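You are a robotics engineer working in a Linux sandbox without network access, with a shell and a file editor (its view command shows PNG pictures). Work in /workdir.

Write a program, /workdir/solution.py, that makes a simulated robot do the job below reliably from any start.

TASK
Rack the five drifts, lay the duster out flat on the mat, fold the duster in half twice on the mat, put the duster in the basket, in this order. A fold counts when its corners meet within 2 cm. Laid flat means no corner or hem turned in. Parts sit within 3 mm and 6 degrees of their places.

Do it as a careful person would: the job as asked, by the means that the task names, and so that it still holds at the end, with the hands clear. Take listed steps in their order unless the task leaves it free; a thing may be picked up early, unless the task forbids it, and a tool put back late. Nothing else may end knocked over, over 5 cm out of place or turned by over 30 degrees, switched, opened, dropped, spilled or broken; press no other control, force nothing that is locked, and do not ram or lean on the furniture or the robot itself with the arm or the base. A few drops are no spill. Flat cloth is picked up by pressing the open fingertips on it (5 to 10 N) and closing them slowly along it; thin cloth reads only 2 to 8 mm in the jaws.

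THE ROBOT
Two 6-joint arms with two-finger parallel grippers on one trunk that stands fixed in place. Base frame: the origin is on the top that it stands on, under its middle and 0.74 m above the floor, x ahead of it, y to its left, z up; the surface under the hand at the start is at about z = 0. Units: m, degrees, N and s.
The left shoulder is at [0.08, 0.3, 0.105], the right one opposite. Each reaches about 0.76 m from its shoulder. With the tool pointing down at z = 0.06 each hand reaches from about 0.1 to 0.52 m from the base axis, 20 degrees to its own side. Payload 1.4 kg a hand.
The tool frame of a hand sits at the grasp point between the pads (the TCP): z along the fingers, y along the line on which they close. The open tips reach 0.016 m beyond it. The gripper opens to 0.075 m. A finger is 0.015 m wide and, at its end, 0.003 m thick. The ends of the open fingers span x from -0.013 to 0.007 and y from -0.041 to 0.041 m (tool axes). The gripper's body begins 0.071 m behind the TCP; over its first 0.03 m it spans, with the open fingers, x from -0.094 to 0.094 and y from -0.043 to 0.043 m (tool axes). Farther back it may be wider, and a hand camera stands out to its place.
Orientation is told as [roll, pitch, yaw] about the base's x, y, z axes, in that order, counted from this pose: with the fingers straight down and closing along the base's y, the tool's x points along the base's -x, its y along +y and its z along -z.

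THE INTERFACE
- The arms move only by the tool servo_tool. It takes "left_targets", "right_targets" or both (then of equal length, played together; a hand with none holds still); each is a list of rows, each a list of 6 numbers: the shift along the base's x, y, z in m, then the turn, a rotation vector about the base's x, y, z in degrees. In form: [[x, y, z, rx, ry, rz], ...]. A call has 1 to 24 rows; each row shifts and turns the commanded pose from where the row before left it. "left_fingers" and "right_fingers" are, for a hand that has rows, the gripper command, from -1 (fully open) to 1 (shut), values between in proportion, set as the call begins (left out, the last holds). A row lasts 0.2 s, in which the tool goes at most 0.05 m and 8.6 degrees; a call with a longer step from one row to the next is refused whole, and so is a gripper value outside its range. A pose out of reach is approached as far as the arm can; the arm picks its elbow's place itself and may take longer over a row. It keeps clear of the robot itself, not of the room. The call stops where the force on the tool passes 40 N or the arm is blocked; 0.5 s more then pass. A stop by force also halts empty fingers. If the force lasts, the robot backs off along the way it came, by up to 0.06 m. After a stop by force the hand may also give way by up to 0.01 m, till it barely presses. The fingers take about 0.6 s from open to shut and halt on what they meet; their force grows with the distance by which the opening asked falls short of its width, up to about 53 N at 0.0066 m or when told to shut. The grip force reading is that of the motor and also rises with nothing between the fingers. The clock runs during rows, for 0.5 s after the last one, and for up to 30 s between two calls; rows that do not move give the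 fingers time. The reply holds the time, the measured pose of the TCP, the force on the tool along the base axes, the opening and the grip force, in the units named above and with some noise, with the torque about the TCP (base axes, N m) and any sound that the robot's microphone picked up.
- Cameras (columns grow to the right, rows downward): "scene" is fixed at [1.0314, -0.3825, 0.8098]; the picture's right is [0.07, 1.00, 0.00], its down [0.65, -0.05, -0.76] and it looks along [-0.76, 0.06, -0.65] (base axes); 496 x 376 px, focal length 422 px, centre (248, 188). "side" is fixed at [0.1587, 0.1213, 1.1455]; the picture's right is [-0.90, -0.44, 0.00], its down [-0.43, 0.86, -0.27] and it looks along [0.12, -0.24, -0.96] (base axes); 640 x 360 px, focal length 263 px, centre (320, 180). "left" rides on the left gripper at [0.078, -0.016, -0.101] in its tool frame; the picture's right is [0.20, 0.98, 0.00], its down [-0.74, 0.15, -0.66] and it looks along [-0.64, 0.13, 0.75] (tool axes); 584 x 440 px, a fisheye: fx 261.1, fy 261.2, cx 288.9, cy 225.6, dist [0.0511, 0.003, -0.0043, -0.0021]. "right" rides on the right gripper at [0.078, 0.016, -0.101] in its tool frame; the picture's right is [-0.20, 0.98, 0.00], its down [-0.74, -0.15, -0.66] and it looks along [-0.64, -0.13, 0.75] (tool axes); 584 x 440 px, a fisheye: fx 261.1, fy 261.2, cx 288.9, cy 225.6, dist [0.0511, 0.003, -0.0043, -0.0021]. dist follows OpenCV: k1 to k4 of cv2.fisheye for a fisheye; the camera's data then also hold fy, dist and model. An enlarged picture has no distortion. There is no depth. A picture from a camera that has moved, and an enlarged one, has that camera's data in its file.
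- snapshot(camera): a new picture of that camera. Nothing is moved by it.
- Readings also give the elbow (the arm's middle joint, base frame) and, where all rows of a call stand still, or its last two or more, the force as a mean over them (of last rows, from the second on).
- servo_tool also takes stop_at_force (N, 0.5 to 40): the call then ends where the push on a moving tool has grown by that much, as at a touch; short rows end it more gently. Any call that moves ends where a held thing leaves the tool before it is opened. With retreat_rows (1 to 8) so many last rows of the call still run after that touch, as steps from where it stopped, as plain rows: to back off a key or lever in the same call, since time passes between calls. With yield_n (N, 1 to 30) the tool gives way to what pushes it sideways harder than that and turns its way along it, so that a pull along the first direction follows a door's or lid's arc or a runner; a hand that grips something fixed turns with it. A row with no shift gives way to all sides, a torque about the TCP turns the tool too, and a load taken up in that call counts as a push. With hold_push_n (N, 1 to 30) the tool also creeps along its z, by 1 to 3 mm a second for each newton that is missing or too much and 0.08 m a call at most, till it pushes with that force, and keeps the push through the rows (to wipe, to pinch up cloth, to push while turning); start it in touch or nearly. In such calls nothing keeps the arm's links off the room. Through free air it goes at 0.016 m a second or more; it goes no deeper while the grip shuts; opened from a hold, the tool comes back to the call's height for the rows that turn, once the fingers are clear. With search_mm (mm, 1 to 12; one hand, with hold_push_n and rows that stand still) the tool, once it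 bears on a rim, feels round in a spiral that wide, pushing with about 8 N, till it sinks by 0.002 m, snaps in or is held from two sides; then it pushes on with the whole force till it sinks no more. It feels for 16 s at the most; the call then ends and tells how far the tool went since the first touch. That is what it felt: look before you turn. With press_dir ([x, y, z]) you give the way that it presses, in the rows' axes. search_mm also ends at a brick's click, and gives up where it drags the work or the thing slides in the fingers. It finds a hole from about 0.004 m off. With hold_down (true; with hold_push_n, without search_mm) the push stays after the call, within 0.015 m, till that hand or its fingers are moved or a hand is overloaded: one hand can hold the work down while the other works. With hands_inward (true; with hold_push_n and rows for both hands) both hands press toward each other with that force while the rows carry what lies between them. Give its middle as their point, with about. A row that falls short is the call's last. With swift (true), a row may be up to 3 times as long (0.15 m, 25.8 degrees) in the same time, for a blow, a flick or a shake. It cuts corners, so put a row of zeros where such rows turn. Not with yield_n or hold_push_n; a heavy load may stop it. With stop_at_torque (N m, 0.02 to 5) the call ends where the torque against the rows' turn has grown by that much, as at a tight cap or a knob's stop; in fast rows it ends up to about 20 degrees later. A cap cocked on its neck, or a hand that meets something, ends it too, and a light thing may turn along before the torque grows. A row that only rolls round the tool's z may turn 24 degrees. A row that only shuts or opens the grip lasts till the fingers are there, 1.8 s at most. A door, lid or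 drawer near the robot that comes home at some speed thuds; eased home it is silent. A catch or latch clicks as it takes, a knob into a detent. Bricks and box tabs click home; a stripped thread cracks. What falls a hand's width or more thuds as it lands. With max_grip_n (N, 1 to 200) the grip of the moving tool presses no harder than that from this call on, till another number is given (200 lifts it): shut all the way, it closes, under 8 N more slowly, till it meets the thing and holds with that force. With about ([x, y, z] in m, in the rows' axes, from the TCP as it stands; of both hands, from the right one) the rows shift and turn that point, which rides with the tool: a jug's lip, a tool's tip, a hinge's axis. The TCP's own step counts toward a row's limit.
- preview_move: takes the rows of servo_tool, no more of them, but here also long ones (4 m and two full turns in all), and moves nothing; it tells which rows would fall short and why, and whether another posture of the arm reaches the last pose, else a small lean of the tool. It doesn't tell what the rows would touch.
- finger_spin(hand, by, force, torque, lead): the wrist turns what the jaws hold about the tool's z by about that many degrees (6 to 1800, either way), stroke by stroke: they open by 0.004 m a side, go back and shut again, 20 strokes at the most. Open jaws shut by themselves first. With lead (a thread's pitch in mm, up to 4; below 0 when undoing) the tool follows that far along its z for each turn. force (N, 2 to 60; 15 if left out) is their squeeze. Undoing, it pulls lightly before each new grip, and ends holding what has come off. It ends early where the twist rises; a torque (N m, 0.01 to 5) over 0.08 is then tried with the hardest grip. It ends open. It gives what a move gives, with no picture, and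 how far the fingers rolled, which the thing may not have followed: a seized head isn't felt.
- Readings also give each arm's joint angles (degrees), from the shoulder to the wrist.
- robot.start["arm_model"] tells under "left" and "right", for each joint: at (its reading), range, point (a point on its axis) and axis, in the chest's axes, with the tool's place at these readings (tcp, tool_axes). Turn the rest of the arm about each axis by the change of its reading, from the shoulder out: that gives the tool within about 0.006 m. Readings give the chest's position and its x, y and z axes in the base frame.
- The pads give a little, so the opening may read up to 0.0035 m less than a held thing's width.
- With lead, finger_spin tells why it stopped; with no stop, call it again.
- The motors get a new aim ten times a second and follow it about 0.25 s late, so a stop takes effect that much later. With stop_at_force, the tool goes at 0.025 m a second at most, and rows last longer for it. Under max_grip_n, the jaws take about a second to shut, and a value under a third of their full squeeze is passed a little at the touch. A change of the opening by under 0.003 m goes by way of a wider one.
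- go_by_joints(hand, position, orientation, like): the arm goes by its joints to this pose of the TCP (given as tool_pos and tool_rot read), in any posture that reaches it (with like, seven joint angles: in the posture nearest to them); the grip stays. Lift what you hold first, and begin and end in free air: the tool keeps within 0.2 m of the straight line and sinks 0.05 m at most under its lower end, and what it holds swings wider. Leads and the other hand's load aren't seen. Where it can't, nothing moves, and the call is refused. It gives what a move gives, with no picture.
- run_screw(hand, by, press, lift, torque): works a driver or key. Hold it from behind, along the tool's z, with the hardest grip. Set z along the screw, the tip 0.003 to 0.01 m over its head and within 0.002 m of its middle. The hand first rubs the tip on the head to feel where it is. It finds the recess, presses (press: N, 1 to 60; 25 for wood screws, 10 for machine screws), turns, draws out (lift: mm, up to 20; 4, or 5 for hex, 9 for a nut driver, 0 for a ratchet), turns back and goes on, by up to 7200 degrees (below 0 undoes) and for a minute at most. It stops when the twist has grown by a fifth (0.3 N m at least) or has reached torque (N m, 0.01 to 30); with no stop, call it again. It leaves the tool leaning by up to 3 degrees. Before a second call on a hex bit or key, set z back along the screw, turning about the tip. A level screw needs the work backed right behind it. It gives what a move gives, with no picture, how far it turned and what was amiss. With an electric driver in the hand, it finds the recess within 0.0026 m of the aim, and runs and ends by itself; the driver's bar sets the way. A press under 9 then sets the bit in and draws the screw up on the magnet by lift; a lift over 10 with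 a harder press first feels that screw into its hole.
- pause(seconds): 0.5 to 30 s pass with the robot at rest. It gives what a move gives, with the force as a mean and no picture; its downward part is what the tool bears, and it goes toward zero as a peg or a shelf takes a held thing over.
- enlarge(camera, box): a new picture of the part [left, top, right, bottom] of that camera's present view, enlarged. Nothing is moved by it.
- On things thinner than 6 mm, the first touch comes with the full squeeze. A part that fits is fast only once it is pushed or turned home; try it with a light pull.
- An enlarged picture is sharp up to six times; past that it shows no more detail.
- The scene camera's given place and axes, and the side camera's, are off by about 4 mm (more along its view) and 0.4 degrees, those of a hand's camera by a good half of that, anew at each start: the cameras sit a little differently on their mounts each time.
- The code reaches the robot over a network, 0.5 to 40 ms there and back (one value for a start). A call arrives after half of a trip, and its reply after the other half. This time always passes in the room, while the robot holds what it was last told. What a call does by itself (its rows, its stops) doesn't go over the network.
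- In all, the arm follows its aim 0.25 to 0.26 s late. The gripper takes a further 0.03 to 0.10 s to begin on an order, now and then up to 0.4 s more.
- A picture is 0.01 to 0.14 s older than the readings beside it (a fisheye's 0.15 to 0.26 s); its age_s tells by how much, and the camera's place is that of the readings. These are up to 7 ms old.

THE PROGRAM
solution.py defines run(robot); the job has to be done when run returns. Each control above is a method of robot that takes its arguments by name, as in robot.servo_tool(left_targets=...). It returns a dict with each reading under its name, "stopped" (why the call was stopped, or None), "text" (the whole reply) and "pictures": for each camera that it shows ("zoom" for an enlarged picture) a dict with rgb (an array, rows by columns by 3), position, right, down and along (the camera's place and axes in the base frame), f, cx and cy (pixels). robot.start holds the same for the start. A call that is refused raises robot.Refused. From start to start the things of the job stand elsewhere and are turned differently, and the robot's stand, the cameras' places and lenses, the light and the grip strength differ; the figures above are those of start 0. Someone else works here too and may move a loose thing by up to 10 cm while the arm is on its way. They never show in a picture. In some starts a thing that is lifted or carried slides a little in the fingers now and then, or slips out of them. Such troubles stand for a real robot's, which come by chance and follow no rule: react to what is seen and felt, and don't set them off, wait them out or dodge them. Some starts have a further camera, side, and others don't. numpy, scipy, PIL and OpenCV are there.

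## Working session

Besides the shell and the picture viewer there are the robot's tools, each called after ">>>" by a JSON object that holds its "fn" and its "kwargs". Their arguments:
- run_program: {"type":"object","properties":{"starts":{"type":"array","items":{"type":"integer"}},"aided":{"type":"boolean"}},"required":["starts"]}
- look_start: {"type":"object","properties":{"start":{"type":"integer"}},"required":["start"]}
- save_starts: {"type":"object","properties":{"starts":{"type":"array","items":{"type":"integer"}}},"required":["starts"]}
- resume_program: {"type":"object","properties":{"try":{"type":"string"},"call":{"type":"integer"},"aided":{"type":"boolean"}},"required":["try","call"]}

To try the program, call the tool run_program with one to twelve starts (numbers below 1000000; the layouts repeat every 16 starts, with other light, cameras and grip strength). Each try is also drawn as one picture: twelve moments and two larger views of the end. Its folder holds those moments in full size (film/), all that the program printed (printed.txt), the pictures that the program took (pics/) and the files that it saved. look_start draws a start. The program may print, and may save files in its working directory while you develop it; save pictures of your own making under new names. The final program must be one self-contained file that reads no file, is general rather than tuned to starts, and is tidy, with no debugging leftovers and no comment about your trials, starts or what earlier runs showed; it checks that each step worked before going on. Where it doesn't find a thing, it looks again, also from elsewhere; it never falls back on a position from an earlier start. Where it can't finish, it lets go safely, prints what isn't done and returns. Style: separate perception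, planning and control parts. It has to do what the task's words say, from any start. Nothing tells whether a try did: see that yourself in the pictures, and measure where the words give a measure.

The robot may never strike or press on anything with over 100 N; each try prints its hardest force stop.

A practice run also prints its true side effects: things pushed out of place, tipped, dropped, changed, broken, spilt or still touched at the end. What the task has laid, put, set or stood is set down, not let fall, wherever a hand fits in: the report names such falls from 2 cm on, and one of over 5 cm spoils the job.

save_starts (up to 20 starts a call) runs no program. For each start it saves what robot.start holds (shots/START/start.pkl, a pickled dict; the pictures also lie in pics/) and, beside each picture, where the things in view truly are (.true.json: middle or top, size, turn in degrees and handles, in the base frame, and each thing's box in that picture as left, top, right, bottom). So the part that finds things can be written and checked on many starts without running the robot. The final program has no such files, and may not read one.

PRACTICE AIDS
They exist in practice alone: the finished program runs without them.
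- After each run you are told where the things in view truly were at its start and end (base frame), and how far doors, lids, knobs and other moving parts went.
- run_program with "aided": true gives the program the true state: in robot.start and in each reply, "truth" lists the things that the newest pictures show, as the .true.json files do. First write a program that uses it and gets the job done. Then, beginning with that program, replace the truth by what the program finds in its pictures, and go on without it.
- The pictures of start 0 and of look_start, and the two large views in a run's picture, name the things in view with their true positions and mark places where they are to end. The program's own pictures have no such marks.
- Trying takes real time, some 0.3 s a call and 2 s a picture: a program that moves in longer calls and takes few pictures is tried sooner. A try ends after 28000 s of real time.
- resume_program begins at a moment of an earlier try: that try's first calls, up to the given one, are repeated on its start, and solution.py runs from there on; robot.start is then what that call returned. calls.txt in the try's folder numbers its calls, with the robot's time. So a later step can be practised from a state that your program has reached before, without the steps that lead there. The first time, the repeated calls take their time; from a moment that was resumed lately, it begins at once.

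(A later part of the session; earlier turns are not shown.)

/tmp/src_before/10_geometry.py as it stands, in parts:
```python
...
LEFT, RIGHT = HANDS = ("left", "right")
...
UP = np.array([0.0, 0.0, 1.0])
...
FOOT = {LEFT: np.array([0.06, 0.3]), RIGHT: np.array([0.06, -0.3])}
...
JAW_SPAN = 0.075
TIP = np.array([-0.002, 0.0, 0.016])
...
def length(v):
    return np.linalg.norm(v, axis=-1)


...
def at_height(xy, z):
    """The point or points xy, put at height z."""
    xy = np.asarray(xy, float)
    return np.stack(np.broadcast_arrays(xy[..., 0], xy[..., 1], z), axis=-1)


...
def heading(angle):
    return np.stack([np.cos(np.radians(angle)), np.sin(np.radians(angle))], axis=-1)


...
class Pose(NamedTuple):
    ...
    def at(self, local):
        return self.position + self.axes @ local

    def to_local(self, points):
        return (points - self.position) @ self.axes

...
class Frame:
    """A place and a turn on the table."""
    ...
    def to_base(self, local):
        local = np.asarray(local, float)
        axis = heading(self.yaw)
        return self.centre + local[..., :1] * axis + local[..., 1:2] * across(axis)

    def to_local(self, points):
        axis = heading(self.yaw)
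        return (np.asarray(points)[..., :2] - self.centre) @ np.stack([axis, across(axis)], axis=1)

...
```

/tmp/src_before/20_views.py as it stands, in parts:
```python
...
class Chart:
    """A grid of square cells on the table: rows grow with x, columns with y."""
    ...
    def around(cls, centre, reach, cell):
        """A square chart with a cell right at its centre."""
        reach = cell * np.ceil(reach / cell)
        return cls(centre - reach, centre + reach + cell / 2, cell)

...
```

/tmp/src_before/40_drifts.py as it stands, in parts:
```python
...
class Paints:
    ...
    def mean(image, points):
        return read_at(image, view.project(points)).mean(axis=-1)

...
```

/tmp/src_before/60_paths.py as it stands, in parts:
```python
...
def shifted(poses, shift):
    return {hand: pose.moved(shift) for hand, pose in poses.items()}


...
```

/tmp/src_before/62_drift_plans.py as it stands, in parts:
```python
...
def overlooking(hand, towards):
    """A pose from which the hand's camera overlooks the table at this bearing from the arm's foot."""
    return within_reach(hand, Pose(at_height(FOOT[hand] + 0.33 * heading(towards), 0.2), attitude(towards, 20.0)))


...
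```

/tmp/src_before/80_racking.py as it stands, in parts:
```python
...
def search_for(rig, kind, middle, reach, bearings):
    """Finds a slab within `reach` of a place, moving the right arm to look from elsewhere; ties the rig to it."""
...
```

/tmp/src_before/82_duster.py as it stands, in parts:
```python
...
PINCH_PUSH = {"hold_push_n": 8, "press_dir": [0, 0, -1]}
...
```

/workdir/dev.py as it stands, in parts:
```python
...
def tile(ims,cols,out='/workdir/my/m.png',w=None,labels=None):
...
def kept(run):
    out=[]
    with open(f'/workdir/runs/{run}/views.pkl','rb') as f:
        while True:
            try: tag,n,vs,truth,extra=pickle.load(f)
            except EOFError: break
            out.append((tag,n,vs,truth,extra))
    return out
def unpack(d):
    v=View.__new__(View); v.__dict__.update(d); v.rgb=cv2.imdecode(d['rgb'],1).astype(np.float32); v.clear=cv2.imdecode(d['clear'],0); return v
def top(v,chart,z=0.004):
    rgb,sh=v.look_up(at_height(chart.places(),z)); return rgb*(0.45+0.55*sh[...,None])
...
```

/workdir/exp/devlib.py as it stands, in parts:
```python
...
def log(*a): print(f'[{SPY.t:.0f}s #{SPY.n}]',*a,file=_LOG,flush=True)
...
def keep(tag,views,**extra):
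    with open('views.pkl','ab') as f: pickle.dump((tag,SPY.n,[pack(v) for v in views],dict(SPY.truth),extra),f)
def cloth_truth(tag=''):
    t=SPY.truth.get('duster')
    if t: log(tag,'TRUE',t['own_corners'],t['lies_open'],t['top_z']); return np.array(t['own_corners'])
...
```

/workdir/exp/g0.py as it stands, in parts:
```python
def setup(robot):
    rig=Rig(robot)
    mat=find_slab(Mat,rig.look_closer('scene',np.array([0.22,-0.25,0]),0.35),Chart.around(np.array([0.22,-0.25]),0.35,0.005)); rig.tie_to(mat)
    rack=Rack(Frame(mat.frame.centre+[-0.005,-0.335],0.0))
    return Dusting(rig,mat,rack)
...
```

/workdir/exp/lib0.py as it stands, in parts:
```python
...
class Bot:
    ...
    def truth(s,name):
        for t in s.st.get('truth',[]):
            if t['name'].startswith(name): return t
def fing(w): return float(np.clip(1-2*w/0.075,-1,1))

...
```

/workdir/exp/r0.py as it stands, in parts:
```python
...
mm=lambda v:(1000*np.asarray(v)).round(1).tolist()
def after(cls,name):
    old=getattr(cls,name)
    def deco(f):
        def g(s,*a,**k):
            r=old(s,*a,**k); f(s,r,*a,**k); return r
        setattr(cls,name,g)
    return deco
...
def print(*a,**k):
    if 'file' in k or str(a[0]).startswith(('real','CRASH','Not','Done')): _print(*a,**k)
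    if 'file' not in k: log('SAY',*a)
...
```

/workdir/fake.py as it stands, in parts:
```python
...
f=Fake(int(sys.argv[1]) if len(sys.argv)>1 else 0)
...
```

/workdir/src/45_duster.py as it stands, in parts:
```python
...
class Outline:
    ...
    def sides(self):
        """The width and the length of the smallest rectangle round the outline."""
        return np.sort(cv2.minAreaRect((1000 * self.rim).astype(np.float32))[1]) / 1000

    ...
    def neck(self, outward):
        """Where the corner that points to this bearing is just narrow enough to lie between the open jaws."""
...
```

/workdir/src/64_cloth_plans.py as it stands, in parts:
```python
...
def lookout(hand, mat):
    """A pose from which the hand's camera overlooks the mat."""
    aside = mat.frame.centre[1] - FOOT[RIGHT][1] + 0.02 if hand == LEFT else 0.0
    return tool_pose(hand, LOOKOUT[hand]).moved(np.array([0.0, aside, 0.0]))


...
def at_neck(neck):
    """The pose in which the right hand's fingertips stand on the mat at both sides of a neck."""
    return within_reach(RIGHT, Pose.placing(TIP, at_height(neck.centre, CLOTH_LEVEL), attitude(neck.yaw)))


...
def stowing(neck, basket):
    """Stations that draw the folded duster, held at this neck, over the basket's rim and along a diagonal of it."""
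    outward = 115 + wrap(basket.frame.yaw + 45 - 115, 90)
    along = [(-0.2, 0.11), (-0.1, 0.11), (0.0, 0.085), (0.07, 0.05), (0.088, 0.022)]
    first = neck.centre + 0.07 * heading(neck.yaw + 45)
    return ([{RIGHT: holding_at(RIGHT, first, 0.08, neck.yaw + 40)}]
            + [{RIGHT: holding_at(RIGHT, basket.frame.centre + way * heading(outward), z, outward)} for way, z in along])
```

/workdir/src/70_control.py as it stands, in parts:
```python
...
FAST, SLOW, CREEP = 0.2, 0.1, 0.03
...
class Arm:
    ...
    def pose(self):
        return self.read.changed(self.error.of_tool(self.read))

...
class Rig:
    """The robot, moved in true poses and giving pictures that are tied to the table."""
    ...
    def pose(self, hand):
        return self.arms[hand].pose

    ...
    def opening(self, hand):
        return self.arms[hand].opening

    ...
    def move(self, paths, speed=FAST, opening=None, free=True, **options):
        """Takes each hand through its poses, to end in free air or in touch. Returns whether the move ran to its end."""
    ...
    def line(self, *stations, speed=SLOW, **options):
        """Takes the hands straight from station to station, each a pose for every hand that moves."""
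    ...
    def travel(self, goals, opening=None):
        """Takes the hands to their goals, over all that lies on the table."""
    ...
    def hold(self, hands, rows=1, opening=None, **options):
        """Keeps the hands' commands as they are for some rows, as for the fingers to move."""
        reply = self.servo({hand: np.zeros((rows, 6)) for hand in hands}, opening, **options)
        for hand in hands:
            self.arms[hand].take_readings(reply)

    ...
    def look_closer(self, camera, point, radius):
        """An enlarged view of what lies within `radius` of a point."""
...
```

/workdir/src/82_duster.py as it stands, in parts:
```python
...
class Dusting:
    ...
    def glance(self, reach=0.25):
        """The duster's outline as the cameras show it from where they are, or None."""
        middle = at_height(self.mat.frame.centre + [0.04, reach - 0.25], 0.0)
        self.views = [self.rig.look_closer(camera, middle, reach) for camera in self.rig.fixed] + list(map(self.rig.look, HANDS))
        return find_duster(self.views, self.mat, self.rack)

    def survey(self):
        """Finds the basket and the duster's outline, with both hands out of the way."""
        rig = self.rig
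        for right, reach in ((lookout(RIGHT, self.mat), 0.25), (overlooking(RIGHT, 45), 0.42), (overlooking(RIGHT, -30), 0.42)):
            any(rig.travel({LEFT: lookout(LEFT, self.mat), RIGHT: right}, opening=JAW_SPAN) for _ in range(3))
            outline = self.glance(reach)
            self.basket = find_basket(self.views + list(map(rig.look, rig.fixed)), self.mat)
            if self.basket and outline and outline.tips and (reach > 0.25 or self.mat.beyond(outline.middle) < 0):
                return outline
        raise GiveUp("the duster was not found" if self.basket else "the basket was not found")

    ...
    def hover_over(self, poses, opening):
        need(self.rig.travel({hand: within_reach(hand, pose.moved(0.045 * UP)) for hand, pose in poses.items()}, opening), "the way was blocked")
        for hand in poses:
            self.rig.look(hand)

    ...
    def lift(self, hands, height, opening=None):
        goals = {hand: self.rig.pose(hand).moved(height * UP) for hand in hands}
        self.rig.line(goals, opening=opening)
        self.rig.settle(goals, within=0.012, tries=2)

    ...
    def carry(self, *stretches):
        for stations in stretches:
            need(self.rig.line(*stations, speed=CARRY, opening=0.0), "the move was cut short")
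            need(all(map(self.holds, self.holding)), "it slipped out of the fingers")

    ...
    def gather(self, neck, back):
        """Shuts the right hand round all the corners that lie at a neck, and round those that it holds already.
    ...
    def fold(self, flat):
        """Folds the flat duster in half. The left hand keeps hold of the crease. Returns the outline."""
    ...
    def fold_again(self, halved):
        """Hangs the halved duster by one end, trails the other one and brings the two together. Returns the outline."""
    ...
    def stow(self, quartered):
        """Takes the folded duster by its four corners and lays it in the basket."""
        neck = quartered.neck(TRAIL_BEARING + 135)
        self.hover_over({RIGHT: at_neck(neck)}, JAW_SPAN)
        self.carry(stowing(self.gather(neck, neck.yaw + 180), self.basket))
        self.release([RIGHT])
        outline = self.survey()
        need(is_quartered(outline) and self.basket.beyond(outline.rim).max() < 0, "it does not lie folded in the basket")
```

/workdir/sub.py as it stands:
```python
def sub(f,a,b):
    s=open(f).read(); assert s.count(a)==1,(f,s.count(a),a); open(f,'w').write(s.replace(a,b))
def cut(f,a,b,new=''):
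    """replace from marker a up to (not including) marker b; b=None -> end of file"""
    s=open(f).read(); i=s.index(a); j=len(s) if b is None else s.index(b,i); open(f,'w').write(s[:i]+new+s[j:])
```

```bash
cd /workdir && python3 - <<'E'
from sub import *
sub('src/82_duster.py','''        for right, reach in ((lookout(RIGHT, self.mat), 0.25), (overlooking(RIGHT, 45), 0.42), (overlooking(RIGHT, -30), 0.42)):
            any(rig.travel({LEFT: lookout(LEFT, self.mat), RIGHT: right}, opening=JAW_SPAN) for _ in range(3))''','''        for left, right, reach in ((lookout(LEFT, self.mat), lookout(RIGHT, self.mat), 0.25),
                                   (overlooking(LEFT, 20), overlooking(RIGHT, 35), 0.42),
                                   (lookout(LEFT, self.mat), overlooking(RIGHT, -30), 0.42)):
            any(rig.travel({LEFT: left, RIGHT: right}, opening=JAW_SPAN) for _ in range(3))''')
sub('src/82_duster.py','''        self.carry(stowing(self.gather(neck, neck.yaw + 180), self.basket))
''','''        neck = self.gather(neck, neck.yaw + 180)
        self.rig.travel({LEFT: overlooking(LEFT, 20)})
        self.carry(stowing(neck, self.basket))
''')
E
cat > src/90_run.py <<'E'


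# ======================================================================================
# The job as a whole
# ======================================================================================


def run(robot):
    rig, undone = Rig(robot), {"racking the drifts": "not begun", "putting the duster away": "not begun"}
    rack = search_for(rig, Rack, FOOT[RIGHT] + [0.18, -0.3], 0.24, (-88, -40, -65))
E
cat > exp/k0.py <<'E'
def ex(s): return dict(mat=s.mat.frame.__dict__,rack=s.rack.frame.__dict__)
def spread():
    t=SPY.truth.get('duster')
    if not t: return ''
    c=np.array(t['own_corners']); return ' '.join(f'{i}{j}:{1000*length(c[i]-c[j]):.0f}' for i,j in itertools.combinations(range(4),2) if length(c[i]-c[j])<0.1)+f' open {t["lies_open"]}'
PHASE=['state']
def before(cls,name):
    old=getattr(cls,name)
    def deco(f):
        def g(s,*a,**k):
            f(s,*a,**k); return old(s,*a,**k)
        setattr(cls,name,g)
    return deco
for _n in ('flatten','fold','fold_again','stow'):
    @before(Dusting,_n)
    def _(s,*a,_n=_n): PHASE[0]='state' if _n=='flatten' else _n; log('PHASE',_n,spread())
@after(Dusting,'stow')
def _(s,r,*a): log('PHASE done',spread())
@after(Dusting,'glance')
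def _(s,r,*a):
    cloth_truth('STATE'); keep(PHASE[0],s.views,**ex(s))
    if r: log('  area',round(r.area,2),mm(r.sides()),spread(),*([[(mm(t.point),round(float(t.cover),2)) for t in r.tips]] if PHASE[0]=='state' else []))
@after(Dusting,'next_move')
def _(s,move,*a): log('MOVED',move.kind,True,{h:(mm(g.spot),round(g.yaw),round(float(np.degrees(np.arccos(min(1,-g.pose.axes[2,2]))))),round(float(g.opening),3),round(g.cost)) for h,g in move.grips.items()})
@after(Dusting,'shut_on_cloth')
def _(s,r,hands): log('  shut',{h:(s.rig.opening(h),SPY.last[h+'_grasp_force']) for h in hands})
@before(Dusting,'shut_on_cloth')
def _(s,hands):
    if PHASE[0]!='state':
        for h in hands: keep('tip',[s.rig.look_closer(h,s.rig.pose(h).at(TIP),0.06)],**ex(s))
@before(Dusting,'gather')
def _(s,neck,back): log('GATHER',mm(neck.centre))
E
cat > exp/k1.py <<'E'
MOST_ATTEMPTS=1
def main(robot):
    D=setup(robot)
    try: D.stow(D.fold_again(D.fold(D.survey())))
    except Mishap as e: print('Not',e)
E
sed -i 's/^@after(Rig,.hold.)$/@after(Rig,"hold")/' exp/g0.py; ./mk r0 g0 k0 k1 && python3 fake.py 3
```

```text
Not the move was cut short
real 5 cpu 6
```

>>> {"fn": "resume_program", "kwargs": {"try": "020_start65", "call": 424, "aided": true}}

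```text
start 65: the program ran to its end; ended at 711 s after 129 calls; force stops 0; side effects: none; picture: runs/034_start65/film.png
truly, at the start (base frame, m): red bearing drift middle [0.152, -0.767, 0.025], turned -18.0 degrees; purple bearing drift middle [0.293, -0.684, 0.025], turned -36.0 degrees; blue bearing drift middle [0.386, -0.652, 0.025], turned -118.0 degrees; green bearing drift middle [0.416, -0.795, 0.025], turned 64.0 degrees; orange bearing drift middle [0.275, -0.807, 0.025], turned 154.0 degrees; duster middle [0.312, -0.309, 0.023], its own corners [[0.254, -0.363, 0.004], [0.213, -0.281, 0.007], [0.404, -0.32, 0.004], [0.34, -0.403, 0.004]], 23% lying open; mat top [0.22, -0.3, 0.003], turned 90.0 degrees; cloth basket top [0.254, 0.107, 0.004], turned 85.0 degrees; basket middle [0.254, 0.107, 0.02], turned 85.0 degrees
truly, at the end (base frame, m): red bearing drift middle [0.227, -0.683, 0.033], turned -66.0 degrees; purple bearing drift middle [0.202, -0.651, 0.017], turned 43.0 degrees; blue bearing drift middle [0.227, -0.587, 0.033], turned -128.0 degrees; green bearing drift middle [0.175, -0.663, 0.033], turned 9.0 degrees; orange bearing drift middle [0.175, -0.607, 0.033], turned 152.0 degrees; duster middle [0.235, 0.13, 0.018], its own corners [[0.162, 0.191, 0.013], [0.155, 0.194, 0.029], [0.17, 0.198, 0.005], [0.181, 0.183, 0.02]], 22% lying open; mat top [0.22, -0.3, 0.003], turned 90.0 degrees; cloth basket top [0.254, 0.107, 0.004], turned 85.0 degrees; basket middle [0.254, 0.107, 0.02], turned 85.0 degrees
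Not it does not lie folded in the basket
real 307 cpu 16
```

```bash
cd /workdir && sed -i 's/-e " area "/-e " press "/' show && ./show 6 280
```

```text
034_start65
[549s #8] STATE TRUE [[0.123, -0.113, 0.004], [0.423, -0.123, 0.007], [0.428, -0.434, 0.009], [0.115, -0.428, 0.004]] 0.96 0.025
[549s #8]   area 0.99 [313.3, 314.8]  open 0.96 [([98.3, -285.8], 0.45), ([104.3, -407.3], 0.28), ([408.8, -413.3], 0.26), ([402.8, -107.3], 0.25), ([113.3, -96.8], 0.3)]
[549s #10] PHASE fold  open 0.96
[567s #25]   shut {'left': (0.009, 48.5), 'right': (0.002, 53.3)}
[580s #34] STATE TRUE [[0.389, -0.111, 0.006], [0.417, -0.124, 0.004], [0.407, -0.441, 0.009], [0.41, -0.422, 0.004]] 0.52 0.029
[580s #34]   area 0.54 [165.5, 328.2] 01:31 23:20 open 0.52
[580s #34] PHASE fold_again 01:31 23:20 open 0.52
[592s #44] STATE TRUE [[0.386, -0.11, 0.006], [0.407, -0.114, 0.006], [0.399, -0.427, 0.009], [0.402, -0.41, 0.004]] 0.5 0.037
[592s #44]   area 0.52 [166.6, 316.5] 01:21 23:18 open 0.5
[592s #44] GATHER [378.1, -114.0]
[606s #51]   shut {'right': (0.0035, 11.9)}
[607s #56] STATE TRUE [[0.384, -0.169, 0.071], [0.38, -0.175, 0.092], [0.418, -0.406, 0.009], [0.402, -0.41, 0.004]] 0.41 0.092
[607s #56]   area 0.41 [163.4, 275.2] 01:22 23:17 open 0.41
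[617s #62] STATE TRUE [[0.248, -0.357, 0.142], [0.239, -0.353, 0.163], [0.402, -0.245, 0.004], [0.388, -0.23, 0.01]] 0.34 0.163
[617s #62]   area 0.31 [164.1, 206.7] 01:23 23:21 open 0.34
[630s #66] GATHER [364.6, -229.3]
[647s #77]   shut {'right': (0.004, 16.4)}
[648s #82] STATE TRUE [[0.346, -0.23, 0.09], [0.339, -0.226, 0.104], [0.344, -0.231, 0.064], [0.329, -0.224, 0.069]] 0.18 0.115
[648s #82]   area 0.17 [141.1, 146.7] 01:16 02:26 03:28 12:41 13:36 23:17 open 0.18
[658s #90] STATE TRUE [[0.395, -0.244, 0.026], [0.394, -0.247, 0.033], [0.379, -0.26, 0.004], [0.371, -0.245, 0.011]] 0.23 0.049
[658s #90]   area 0.23 [146.3, 170.8] 01:8 02:32 03:28 12:35 13:32 23:18 open 0.23
[658s #92] PHASE stow 01:8 02:32 03:28 12:35 13:32 23:18 open 0.23
[664s #94] GATHER [345.6, -229.3]
[676s #103]   shut {'right': (0.0055, 52.9)}
[677s #108] STATE TRUE [[0.337, -0.235, 0.082], [0.34, -0.236, 0.105], [0.334, -0.237, 0.073], [0.318, -0.23, 0.089]] 0.15 0.116
[677s #108]   area 0.13 [121.9, 138.9] 01:23 02:10 03:21 12:33 13:28 23:24 open 0.15
[703s #119] STATE TRUE [[0.162, 0.191, 0.013], [0.155, 0.194, 0.029], [0.17, 0.198, 0.005], [0.181, 0.183, 0.02]] 0.22 0.051
[703s #119]   area 0.17 [141.1, 173.9] 01:18 02:13 03:22 12:29 13:30 23:24 open 0.22
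[710s #127] STATE TRUE [[0.162, 0.191, 0.013], [0.155, 0.194, 0.029], [0.17, 0.198, 0.005], [0.181, 0.183, 0.02]] 0.22 0.051
[710s #127]   area 0.22 [149.9, 176.1] 01:18 02:13 03:22 12:29 13:30 23:24 open 0.22
[710s #129] SAY Not it does not lie folded in the basket
```

View /workdir/my/m.png

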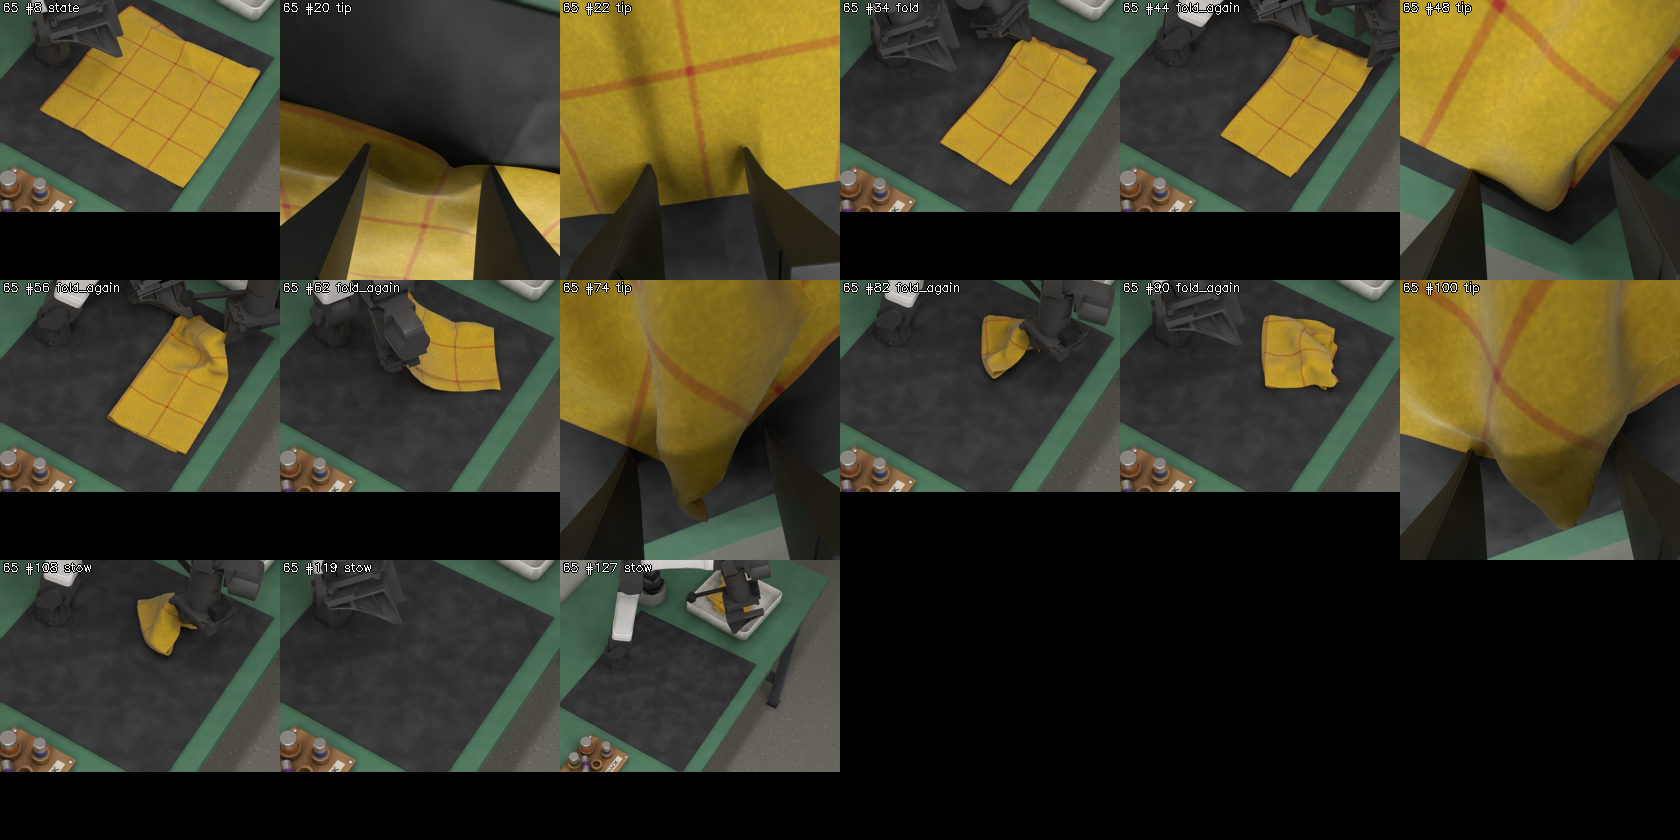

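```bash
cd /workdir
ls runs/034_start65/film/; python3 - <<'E'
from dev import *
K=kept('034_start65'); ims=[]
for tag,n,vs,tr,ex in K:
    if n in (90,127):
        c=np.array(tr['duster']['centre'][:2]); ch=Chart.around(c,0.15,0.0008)
        for v in vs:
            im=np.ascontiguousarray(top(unpack(v),ch,0.01)); ims.append(im)
tile(ims,4)
E
```

```text
00_548s.png
01_548s.png
02_550s.png
03_580s.png
04_613s.png
05_645s.png
06_645s.png
07_659s.png
08_699s.png
09_704s.png
10_711s.png
11_711s.png
```

View /workdir/my/m.png

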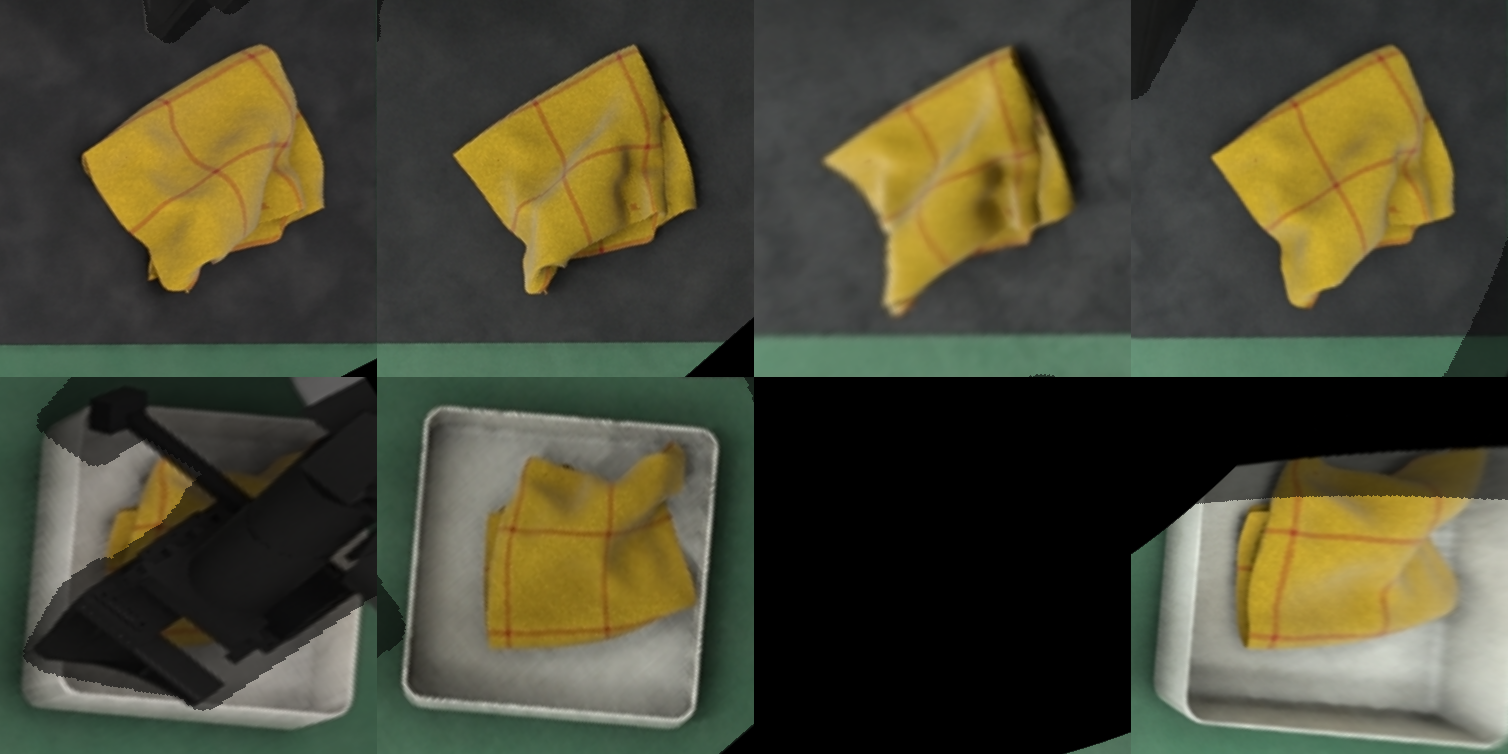

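```bash
cd /workdir && cat > exp/k1.py <<'E'
def main(robot):
    D=setup(robot); rig=D.rig
    o=D.survey(); n=o.neck(-20.0); tip=o.rim[np.argmax(o.rim@heading(-20))]
    for depth,spread_to,w in ((0.035,None,0.008),(0.015,None,0.008),(0.035,0.04,0.004)):
        P={RIGHT:at_neck(Frame(n.to_base([n.to_local(tip)[0]-depth,0]),-20.0))}
        D.hover_over(P,w); rig.line(shifted(P,0.004*UP),speed=CREEP,free=False); rig.hold(P,rows=8,**PINCH_PUSH)
        if spread_to: rig.hold(P,rows=4,opening=spread_to,**PINCH_PUSH)
        keep('tip',[rig.look_closer(RIGHT,rig.pose(RIGHT).at(TIP),0.06)],**ex(D))
        D.lift(P,0.06); keep('sc',[rig.look_closer('scene',at_height(n.centre,0.01),0.09)],**ex(D)); D.glance()
E
./mk r0 g0 k0 k1
```

```text
(no output)
```

>>> {"fn": "resume_program", "kwargs": {"try": "034_start65", "call": 510, "aided": true}}

```text
start 65: the program ran to its end; ended at 692 s after 47 calls; force stops 0; side effects: none; picture: runs/035_start65/film.png
truly, at the start (base frame, m): red bearing drift middle [0.152, -0.767, 0.025], turned -18.0 degrees; purple bearing drift middle [0.293, -0.684, 0.025], turned -36.0 degrees; blue bearing drift middle [0.386, -0.652, 0.025], turned -118.0 degrees; green bearing drift middle [0.416, -0.795, 0.025], turned 64.0 degrees; orange bearing drift middle [0.275, -0.807, 0.025], turned 154.0 degrees; duster middle [0.312, -0.309, 0.023], its own corners [[0.254, -0.363, 0.004], [0.213, -0.281, 0.007], [0.404, -0.32, 0.004], [0.34, -0.403, 0.004]], 23% lying open; mat top [0.22, -0.3, 0.003], turned 90.0 degrees; cloth basket top [0.254, 0.107, 0.004], turned 85.0 degrees; basket middle [0.254, 0.107, 0.02], turned 85.0 degrees
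truly, at the end (base frame, m): red bearing drift middle [0.227, -0.683, 0.033], turned -66.0 degrees; purple bearing drift middle [0.202, -0.651, 0.017], turned 43.0 degrees; blue bearing drift middle [0.227, -0.587, 0.033], turned -128.0 degrees; green bearing drift middle [0.175, -0.663, 0.033], turned 9.0 degrees; orange bearing drift middle [0.175, -0.607, 0.033], turned 152.0 degrees; duster middle [0.3, -0.212, 0.011], its own corners [[0.406, -0.212, 0.004], [0.409, -0.236, 0.008], [0.384, -0.259, 0.004], [0.382, -0.231, 0.004]], 25% lying open; mat top [0.22, -0.3, 0.003], turned 90.0 degrees; cloth basket top [0.254, 0.107, 0.004], turned 85.0 degrees; basket middle [0.254, 0.107, 0.02], turned 85.0 degrees
real 71 cpu 4
```

```bash
cd /workdir && ./show 5 300
```

```text
035_start65
[660s #8] STATE TRUE [[0.395, -0.244, 0.026], [0.394, -0.247, 0.033], [0.379, -0.26, 0.004], [0.371, -0.245, 0.011]] 0.23 0.049
[660s #8]   area 0.24 [146.2, 171.9] 01:8 02:32 03:28 12:35 13:32 23:18 open 0.23 [([271.6, -303.8], 0.27), ([381.1, -240.8], 0.22), ([310.6, -111.8], 0.35), ([183.1, -16
[672s #22] STATE TRUE [[0.4, -0.231, 0.004], [0.4, -0.247, 0.009], [0.382, -0.262, 0.004], [0.376, -0.242, 0.007]] 0.25 0.039
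[672s #22]   area 0.25 [147.8, 176.1] 01:17 02:36 03:27 12:24 13:25 23:21 open 0.25 [([271.6, -305.3], 0.3), ([387.1, -233.3], 0.32), ([310.6, -111.8], 0.35), ([183.1, -1
[681s #34] STATE TRUE [[0.4, -0.231, 0.004], [0.403, -0.247, 0.007], [0.382, -0.262, 0.004], [0.376, -0.243, 0.007]] 0.25 0.037
[681s #34]   area 0.26 [147.9, 178.5] 01:17 02:36 03:27 12:26 13:27 23:20 open 0.25 [([270.1, -305.3], 0.31), ([391.6, -234.8], 0.29), ([313.6, -113.3], 0.35), ([183.1, -
[692s #47] STATE TRUE [[0.406, -0.212, 0.004], [0.409, -0.236, 0.008], [0.384, -0.259, 0.004], [0.382, -0.231, 0.004]] 0.25 0.038
[692s #47]   area 0.26 [160.6, 172.4] 01:25 02:52 03:31 12:34 13:28 23:28 open 0.25 [([271.6, -302.3], 0.28), ([397.6, -219.8], 0.28), ([384.1, -195.8], 0.4), ([310.6, -1
```

View /workdir/my/m.png

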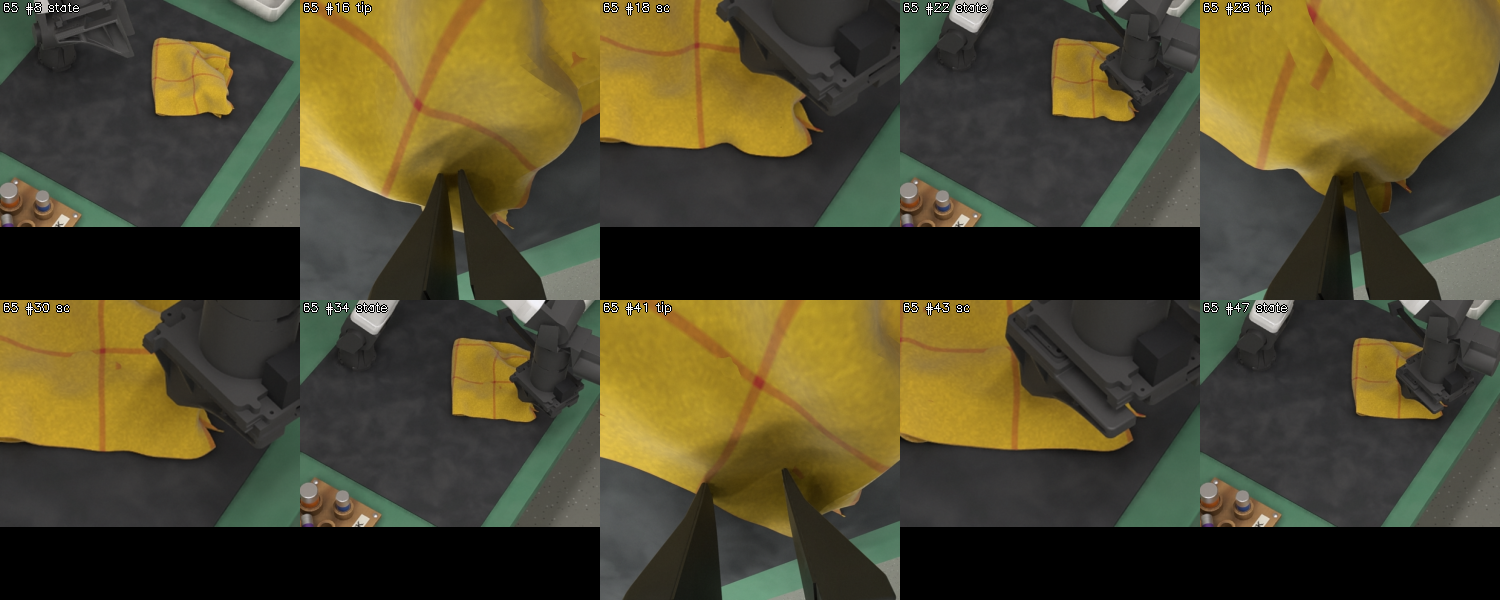

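```bash
cd /workdir
for r in 020_start56 020_start57 020_start59; do echo $r; grep -e DOWN -e SAY -e SURVEY runs/$r/log.txt | grep -v duster | cut -c1-110 | head -24; done; grep -e DOWN -e SAY -e SURVEY -e STOP runs/020_start65/log.txt | cut -c1-130 | head -40
```

```text
020_start56
[5s #6] SURVEY [0 0 0 0 0] [(0, 1, 0), (1, 3, 0), (2, 4, 0), (3, 2, 0), (4, 3, 0)]
[23s #22]   DOWN [-2.6, 3.1, 23.3] [2.1, -3.0, 15.2]
[31s #31]   DOWN [0.2, -0.5, 9.0] [1.3, -1.6, 2.4]
[36s #37] SURVEY [0 0 1 0 0] [(0, 1, 0), (1, 1, 0), (3, 2, 0), (4, 1, 0)]
[47s #45] SAY The orange drift: it did not get to the rack.
[55s #55] SURVEY [0 0 1 0 0] [(0, 3, 0), (1, 1, 0), (3, 2, 0), (4, 3, 90)]
[70s #69]   DOWN [-0.0, -1.7, 22.5] [0.8, -4.3, 4.5]
[79s #78]   DOWN [-1.3, -1.8, 7.3] [1.1, -2.1, 0.1]
[87s #88] SURVEY [1 0 1 0 0] [(1, 1, 0), (3, 2, 0), (4, 2, 73)]
[107s #105]   DOWN [0.5, 1.4, 22.8] [0.0, 0.5, 14.6]
[115s #114]   DOWN [-1.2, 2.6, 23.9] [0.8, -2.2, 14.4]
[121s #121]   DOWN [-1.4, 2.8, 24.7] [0.6, -2.3, 17.0]
[126s #127]   DOWN [0.7, -1.0, 12.8] [0.2, -0.2, 9.2]
[135s #137] SURVEY [1 1 1 0 0] [(3, 2, 0), (4, 1, 90)]
[152s #152]   DOWN [1.0, -2.6, 9.4] [-1.1, -0.9, 0.3]
[160s #162] SURVEY [1 1 1 1 0] [(4, 4, 68)]
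[184s #174]   DOWN [158.6, 32.4, 3.0] [0.6, 0.8, 2.6]
[192s #180] SURVEY [1 1 1 1 0] [(4, 3, 0)]
[210s #196]   DOWN [-0.3, 0.6, 20.7] [-0.1, -4.6, 13.2]
[217s #204]   DOWN [-1.7, 2.7, 22.7] [1.6, -2.4, 13.7]
[225s #213]   DOWN [-0.9, 3.7, 24.9] [0.8, -3.1, 14.8]
[233s #222]   DOWN [-0.6, 6.7, 16.3] [-0.7, -0.7, 5.8]
[238s #228] SURVEY [1 1 1 1 1] []
[501s #366] SAY real 601 cpu 29
020_start57
[5s #6] SURVEY [0 0 0 0 0] [(0, 2, 0), (1, 3, 0), (2, 2, 0), (3, 2, 0), (4, 3, 0)]
[26s #24]   DOWN [-0.4, 0.8, 25.1] [1.7, -4.0, 5.3]
[34s #33]   DOWN [0.6, -2.1, 8.8] [1.0, -6.1, 0.5]
[39s #39] SURVEY [1 0 0 0 0] [(1, 2, 0), (2, 2, 0), (3, 2, 0), (4, 3, 0)]
[56s #54]   DOWN [-1.4, 1.9, 20.0] [1.1, -2.4, 12.1]
[64s #63]   DOWN [-1.3, 1.9, 22.3] [3.7, -2.6, 15.8]
[73s #72]   DOWN [-1.9, 1.9, 22.6] [2.6, -2.6, 15.9]
[81s #81]   DOWN [1.4, -1.2, 9.3] [0.7, 0.0, 3.1]
[86s #87] SURVEY [1 0 1 0 0] [(1, 231, 3), (3, 1, 0), (4, 2, 0)]
[104s #103]   DOWN [-0.4, 0.4, 24.3] [-0.2, -1.8, 15.5]
[113s #112]   DOWN [-1.7, 3.1, 23.5] [0.4, -1.0, 12.0]
[121s #121]   DOWN [-1.1, 3.7, 23.9] [-0.6, -0.5, 13.1]
[126s #127]   DOWN [-0.3, -1.0, 10.9] [0.0, -1.6, 5.7]
[130s #133] SURVEY [1 0 1 1 0] [(1, 3, 0), (4, 3, 0)]
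[150s #150]   DOWN [-0.7, 2.0, 18.5] [0.9, -2.8, 14.0]
[155s #156] SURVEY [1 0 1 1 0] [(1, 1, 43), (4, 1, 0)]
[173s #171]   DOWN [0.3, -0.5, 8.4] [0.2, -0.7, 1.6]
[177s #177] SURVEY [1 0 1 1 1] [(1, 1, 41)]
[196s #192]   DOWN [-1.8, 0.9, 27.7] [0.0, -2.3, 14.6]
[204s #201]   DOWN [0.9, -2.3, 27.9] [0.0, -1.4, 15.3]
[213s #210]   DOWN [-0.2, -0.1, 27.8] [0.2, -1.6, 14.4]
[220s #218]   DOWN [0.1, -3.2, 27.9] [0.6, -3.2, 17.3]
[221s #219] SAY The purple drift: it would not go into its tube.
[225s #222]   DOWN [110.7, 59.7, 5.6] [3.3, -2.7, 9.2]
020_start59
[8s #10] SURVEY [0 0 0 0 0] [(0, 2, 0), (1, 1, 0), (2, 2, 0), (3, 0, 0), (4, 1, 0)]
[24s #26]   DOWN [-1.1, -0.2, 10.0] [0.1, 0.7, 3.4]
[32s #36] SURVEY [0 0 1 0 0] [(0, 2, 0), (1, 2, 0), (3, 2, 0), (4, 2, 0)]
[52s #54]   DOWN [-0.8, -1.6, 9.9] [-0.4, -1.3, 6.2]
[59s #64] SURVEY [0 0 1 1 0] [(0, 2, 0), (1, 2, 0), (4, 2, 0)]
[75s #79]   DOWN [-3.3, 4.2, 21.9] [0.6, -2.5, 14.4]
[84s #88]   DOWN [-2.0, 1.7, 25.3] [2.7, -3.9, 7.0]
[91s #97]   DOWN [-1.4, 0.5, 12.9] [1.9, -2.0, 3.6]
[96s #103] SURVEY [1 0 1 1 0] [(1, 1, 0), (4, 2, 0)]
[113s #119]   DOWN [0.4, 1.2, 23.1] [-0.6, -0.6, 14.5]
[118s #126]   DOWN [0.6, -1.8, 23.5] [0.1, -0.1, 13.1]
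[127s #135]   DOWN [-1.1, 0.2, 13.1] [-0.9, 0.2, 3.1]
[132s #141] SURVEY [1 1 1 1 0] [(4, 1, 0)]
[150s #157]   DOWN [1.6, -4.8, 14.6] [0.0, 2.5, 5.7]
[154s #163] SURVEY [1 1 1 1 0] [(4, 4, 12)]
[170s #179]   DOWN [-0.1, 1.2, 14.1] [1.2, -4.7, 11.2]
[175s #185] SURVEY [1 1 1 1 1] []
[555s #426] SAY real 698 cpu 43
[9s #10] SURVEY [0 0 0 0 0] [(0, 2, 0), (1, 1, 0), (2, 3, 0), (3, 3, 0), (4, 2, 0)]
[26s #27]   DOWN [-0.5, -0.9, 17.1] [0.8, -1.2, 8.2]
[30s #33] SURVEY [0 0 0 0 0] [(0, 3, 0), (1, 4, 73), (2, 2, 0), (3, 2, 0), (4, 4, 0)]
[52s #51]   STOPPED: stopped in row 6 (right hand): the force on the tool passed its limit at 40 N (the readings are from after th
[52s #51]   DOWN [1.1, -20.2, 19.7] [0.9, -1.4, 5.3]
[59s #59]   DOWN [-0.4, 0.1, 23.3] [-0.7, -1.5, 11.9]
[66s #67]   DOWN [1.5, 1.4, 24.0] [-0.5, -2.4, 9.4]
[74s #76]   DOWN [-1.0, -2.2, 12.6] [0.5, -1.6, 4.5]
[79s #82] SURVEY [1 0 0 0 0] [(1, 2, 68), (2, 3, 0), (3, 4, 0), (4, 3, 0)]
[100s #100]   DOWN [-0.8, 2.3, 23.9] [1.8, 0.2, 16.0]
[108s #109]   DOWN [-1.7, 1.8, 24.6] [1.4, -1.4, 15.1]
[115s #118]   DOWN [-2.1, 2.3, 24.5] [0.7, -1.1, 15.9]
[120s #124]   DOWN [1.4, -0.6, 9.5] [-0.1, -0.5, 3.8]
[124s #130] SURVEY [1 0 1 0 0] [(1, 2, 74), (3, 3, 0), (4, 4, 0)]
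[145s #147]   DOWN [0.2, -2.9, 14.4] [0.2, 1.0, 6.4]
[149s #153] SURVEY [1 0 1 0 1] [(1, 2, 79), (3, 3, 0)]
[171s #170]   DOWN [3.3, -9.8, 23.5] [0.2, 2.7, 10.5]
[179s #179]   DOWN [1.0, -6.9, 22.4] [0.2, 3.7, 10.1]
[187s #188]   DOWN [1.0, -5.7, 22.9] [-0.6, 2.9, 8.7]
[195s #197]   DOWN [-3.2, -5.2, 17.0] [0.6, 2.8, 9.3]
[200s #203] SURVEY [1 0 1 1 1] [(1, 1, 85)]
[204s #205] SAY The purple drift: it is not where it was.
[207s #209] SURVEY [1 0 1 1 1] [(1, 1, 89)]
[211s #211] SAY The purple drift: it is not where it was.
[214s #215] SURVEY [1 0 1 1 1] [(1, 1, 80)]
[218s #217] SAY The purple drift: it is not where it was.
[222s #221] SURVEY [1 0 1 1 1] [(1, 2, 81)]
[226s #223] SAY The purple drift: it is not where it was.
[229s #227] SURVEY [1 0 1 1 1] [(1, 1, 85)]
[232s #229] SAY The purple drift: it is not where it was.
[236s #233] SURVEY [1 0 1 1 1] [(1, 1, 84)]
[240s #235] SAY The purple drift: it is not where it was.
[243s #239] SURVEY [1 0 1 1 1] [(1, 1, 89)]
[247s #241] SAY The purple drift: it is not where it was.
[250s #245] SURVEY [1 0 1 1 1] [(1, 2, 76)]
[254s #247] SAY The purple drift: it is not where it was.
[258s #251] SURVEY [1 0 1 1 1] [(1, 2, 89)]
[262s #253] SAY The purple drift: it is not where it was.
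[265s #257] SURVEY [1 0 1 1 1] [(1, 1, 85)]
[269s #259] SAY The purple drift: it is not where it was.
```

```bash
cd /workdir && python3 - <<'E'
import re,glob,numpy as np
for pre in ('018','020'):
    rows=[]
    for f in sorted(glob.glob(f'runs/{pre}*/log.txt')):
        k=0; fing=None
        for l in open(f):
            if 'SURVEY' in l: k=0
            if 'FING' in l:
                m=re.search(r'FING (\d) (NONE)? chg (\[.*?\]) err (\[.*?\]) tilt (\S+) (\S+) slant (\S+)',l); fing=m
            m=re.search(r'DOWN (\[.*?\]) (\[.*?\])',l)
            if m:
                p=eval(m[1])
                if abs(p[0])+abs(p[1])<30: rows.append([k,p[2]<15,*p,int(fing[1]),fing[2] is not None,float(fing[5]) if fing[5]!='None' else np.nan,float(fing[6]),float(fing[7]),*eval(fing[4].replace('nan','np.nan'))]); k+=1
    R=np.array(rows,float); np.set_printoptions(precision=1,suppress=True,linewidth=200)
    for k in range(4):
        r=R[R[:,0]==k]; print(pre,k,len(r),'ok',int(r[:,1].sum()))
        for ok in (1,0):
            q=r[r[:,1]==ok]
            if len(q): print('    ',ok,'pos',q[:,2:4].mean(0),q[:,2:4].std(0),'none',q[:,6].mean().round(2),'tilt true/est',np.nanmean(q[:,7:9],0),'slant',q[:,9].mean().round(),'err',np.nanmedian(q[:,10:],0))
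E
grep -e FING -e DOWN runs/020_start57/log.txt | cut -c1-150 | sed -n 6,24p
```

```text
018 0 53 ok 30
     1 pos [ 0.3 -1.5] [0.7 1.3] none 0.0 tilt true/est [2.1 1.2] slant 9.0 err [-0.6  1.6 -0.1]
     0 pos [-0.8  0.5] [1.1 3.8] none 0.04 tilt true/est [8.  1.3] slant 8.0 err [-0.2  0.4 -1.3]
018 1 22 ok 4
     1 pos [ 0.1 -1. ] [1.  1.7] none 0.25 tilt true/est [29.   1.5] slant 16.0 err [ 1.1 -0.7 -0.1]
     0 pos [-1.4  1.6] [0.5 1. ] none 0.0 tilt true/est [2.4 1.4] slant 6.0 err [ 1.1 -1.4 -0.8]
018 2 18 ok 2
     1 pos [-0.3 -0.9] [0.  0.5] none 0.0 tilt true/est [3.  2.4] slant 10.0 err [ 0.1 -1.6  1.4]
     0 pos [-2.3  2.9] [0.9 1. ] none 0.0 tilt true/est [2.8 1.3] slant 4.0 err [ 0.8 -0.5  0.2]
018 3 16 ok 12
     1 pos [ 0.2 -0.5] [1.5 1.4] none 0.0 tilt true/est [3.4 0.8] slant 4.0 err [0.2 0.5 0.8]
     0 pos [ 0.8 -0.3] [0.8 0.8] none 0.0 tilt true/est [3.8 0.7] slant 5.0 err [ 1.4 -0.2 -0.3]
020 0 55 ok 26
     1 pos [ 0.3 -1.2] [0.7 1.5] none 0.0 tilt true/est [2.2 1.3] slant 8.0 err [-0.6  1.9  0.3]
     0 pos [-0.4 -0.5] [1.5 4.9] none 0.03 tilt true/est [19.8  1.4] slant 6.0 err [-0.2  0.8 -0.9]
020 1 25 ok 10
     1 pos [-0.2 -0.8] [0.6 0.7] none 0.0 tilt true/est [20.5  1.5] slant 4.0 err [ 0.8 -1.1  0. ]
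     0 pos [-1.   0.5] [1.1 2.8] none 0.07 tilt true/est [24.5  1.7] slant 6.0 err [ 0.9 -1.1 -0.5]
020 2 15 ok 4
     1 pos [-0.9  0.3] [0.5 0.9] none 0.0 tilt true/est [3.8 2.5] slant 6.0 err [ 0.9 -0.7  3.6]
     0 pos [-0.8  1.5] [1.1 2.5] none 0.09 tilt true/est [33.5  0.9] slant 5.0 err [0.4 0.  0.7]
020 3 11 ok 7
     1 pos [ 0.4 -1.4] [0.8 0.5] none 0.0 tilt true/est [3.7 0.5] slant 4.0 err [0.9 1.1 0.4]
     0 pos [-0.9 -0.4] [1.3 4.5] none 0.25 tilt true/est [87.   0.8] slant 6.0 err [-0.5  0.6  2.2]
[49s #47]   FING 2  chg [2.0, 0.6, -0.3] err [1.9, 1.5, -0.5] tilt 0 1.9 slant 0 head [-7.1, 1.2, -12.3]
[52s #50]   FING 2  chg [-0.6, 1.2, -3.2] err [0.2, 1.0, -2.9] tilt 2 1.6 slant 0 head [-9.4, 1.3, -7.8]
[56s #54]   DOWN [-1.4, 1.9, 20.0] [1.1, -2.4, 12.1]
[58s #57]   FING 2  chg [-1.2, 0.2, 0.0] err [1.5, -1.4, -3.5] tilt 1 1.3 slant 0 head [-8.1, 0.9, -10.1]
[64s #63]   DOWN [-1.3, 1.9, 22.3] [3.7, -2.6, 15.8]
[66s #66]   FING 2  chg [1.3, 1.1, -0.6] err [1.4, -0.0, -1.2] tilt 2 0.9 slant -1 head [-7.2, 1.5, -11.2]
[73s #72]   DOWN [-1.9, 1.9, 22.6] [2.6, -2.6, 15.9]
[74s #75]   FING 2  chg [-1.0, 0.2, 1.7] err [1.2, 1.1, 0.6] tilt 3 0.7 slant -1 head [-6.4, 1.8, -13.8]
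[81s #81]   DOWN [1.4, -1.2, 9.3] [0.7, 0.0, 3.1]
[94s #94]   FING 3  chg [0.6, 0.9, 0.9] err [2.1, 1.8, 0.4] tilt 0 1.1 slant 10 head [-6.2, 0.9, -13.1]
[97s #97]   FING 3  chg [-1.7, 1.7, -1.2] err [-0.8, 2.0, 0.7] tilt 2 0.5 slant 8 head [-6.2, 1.3, -13.6]
[104s #103]   DOWN [-0.4, 0.4, 24.3] [-0.2, -1.8, 15.5]
[106s #106]   FING 3  chg [0.5, 0.2, -1.0] err [-0.1, -1.1, -0.5] tilt 4 0.8 slant 8 head [-4.9, 1.8, -14.3]
[113s #112]   DOWN [-1.7, 3.1, 23.5] [0.4, -1.0, 12.0]
[114s #115]   FING 3  chg [0.7, -1.1, 0.1] err [0.7, -1.3, 0.1] tilt 2 1.5 slant 8 head [-4.5, 1.7, -15.1]
[121s #121]   DOWN [-1.1, 3.7, 23.9] [-0.6, -0.5, 13.1]
[122s #124]   FING 3  chg [-1.0, -1.1, -1.5] err [-0.2, -0.2, -1.5] tilt 4 0.4 slant 8 head [-4.8, 1.6, -15.3]
[126s #127]   DOWN [-0.3, -1.0, 10.9] [0.0, -1.6, 5.7]
[142s #142]   FING 1  chg [3.3, -1.3, 0.0] err [4.0, -0.5, 0.2] tilt 0 1.8 slant 4 head [-8.1, 0.6, -10.4]
```

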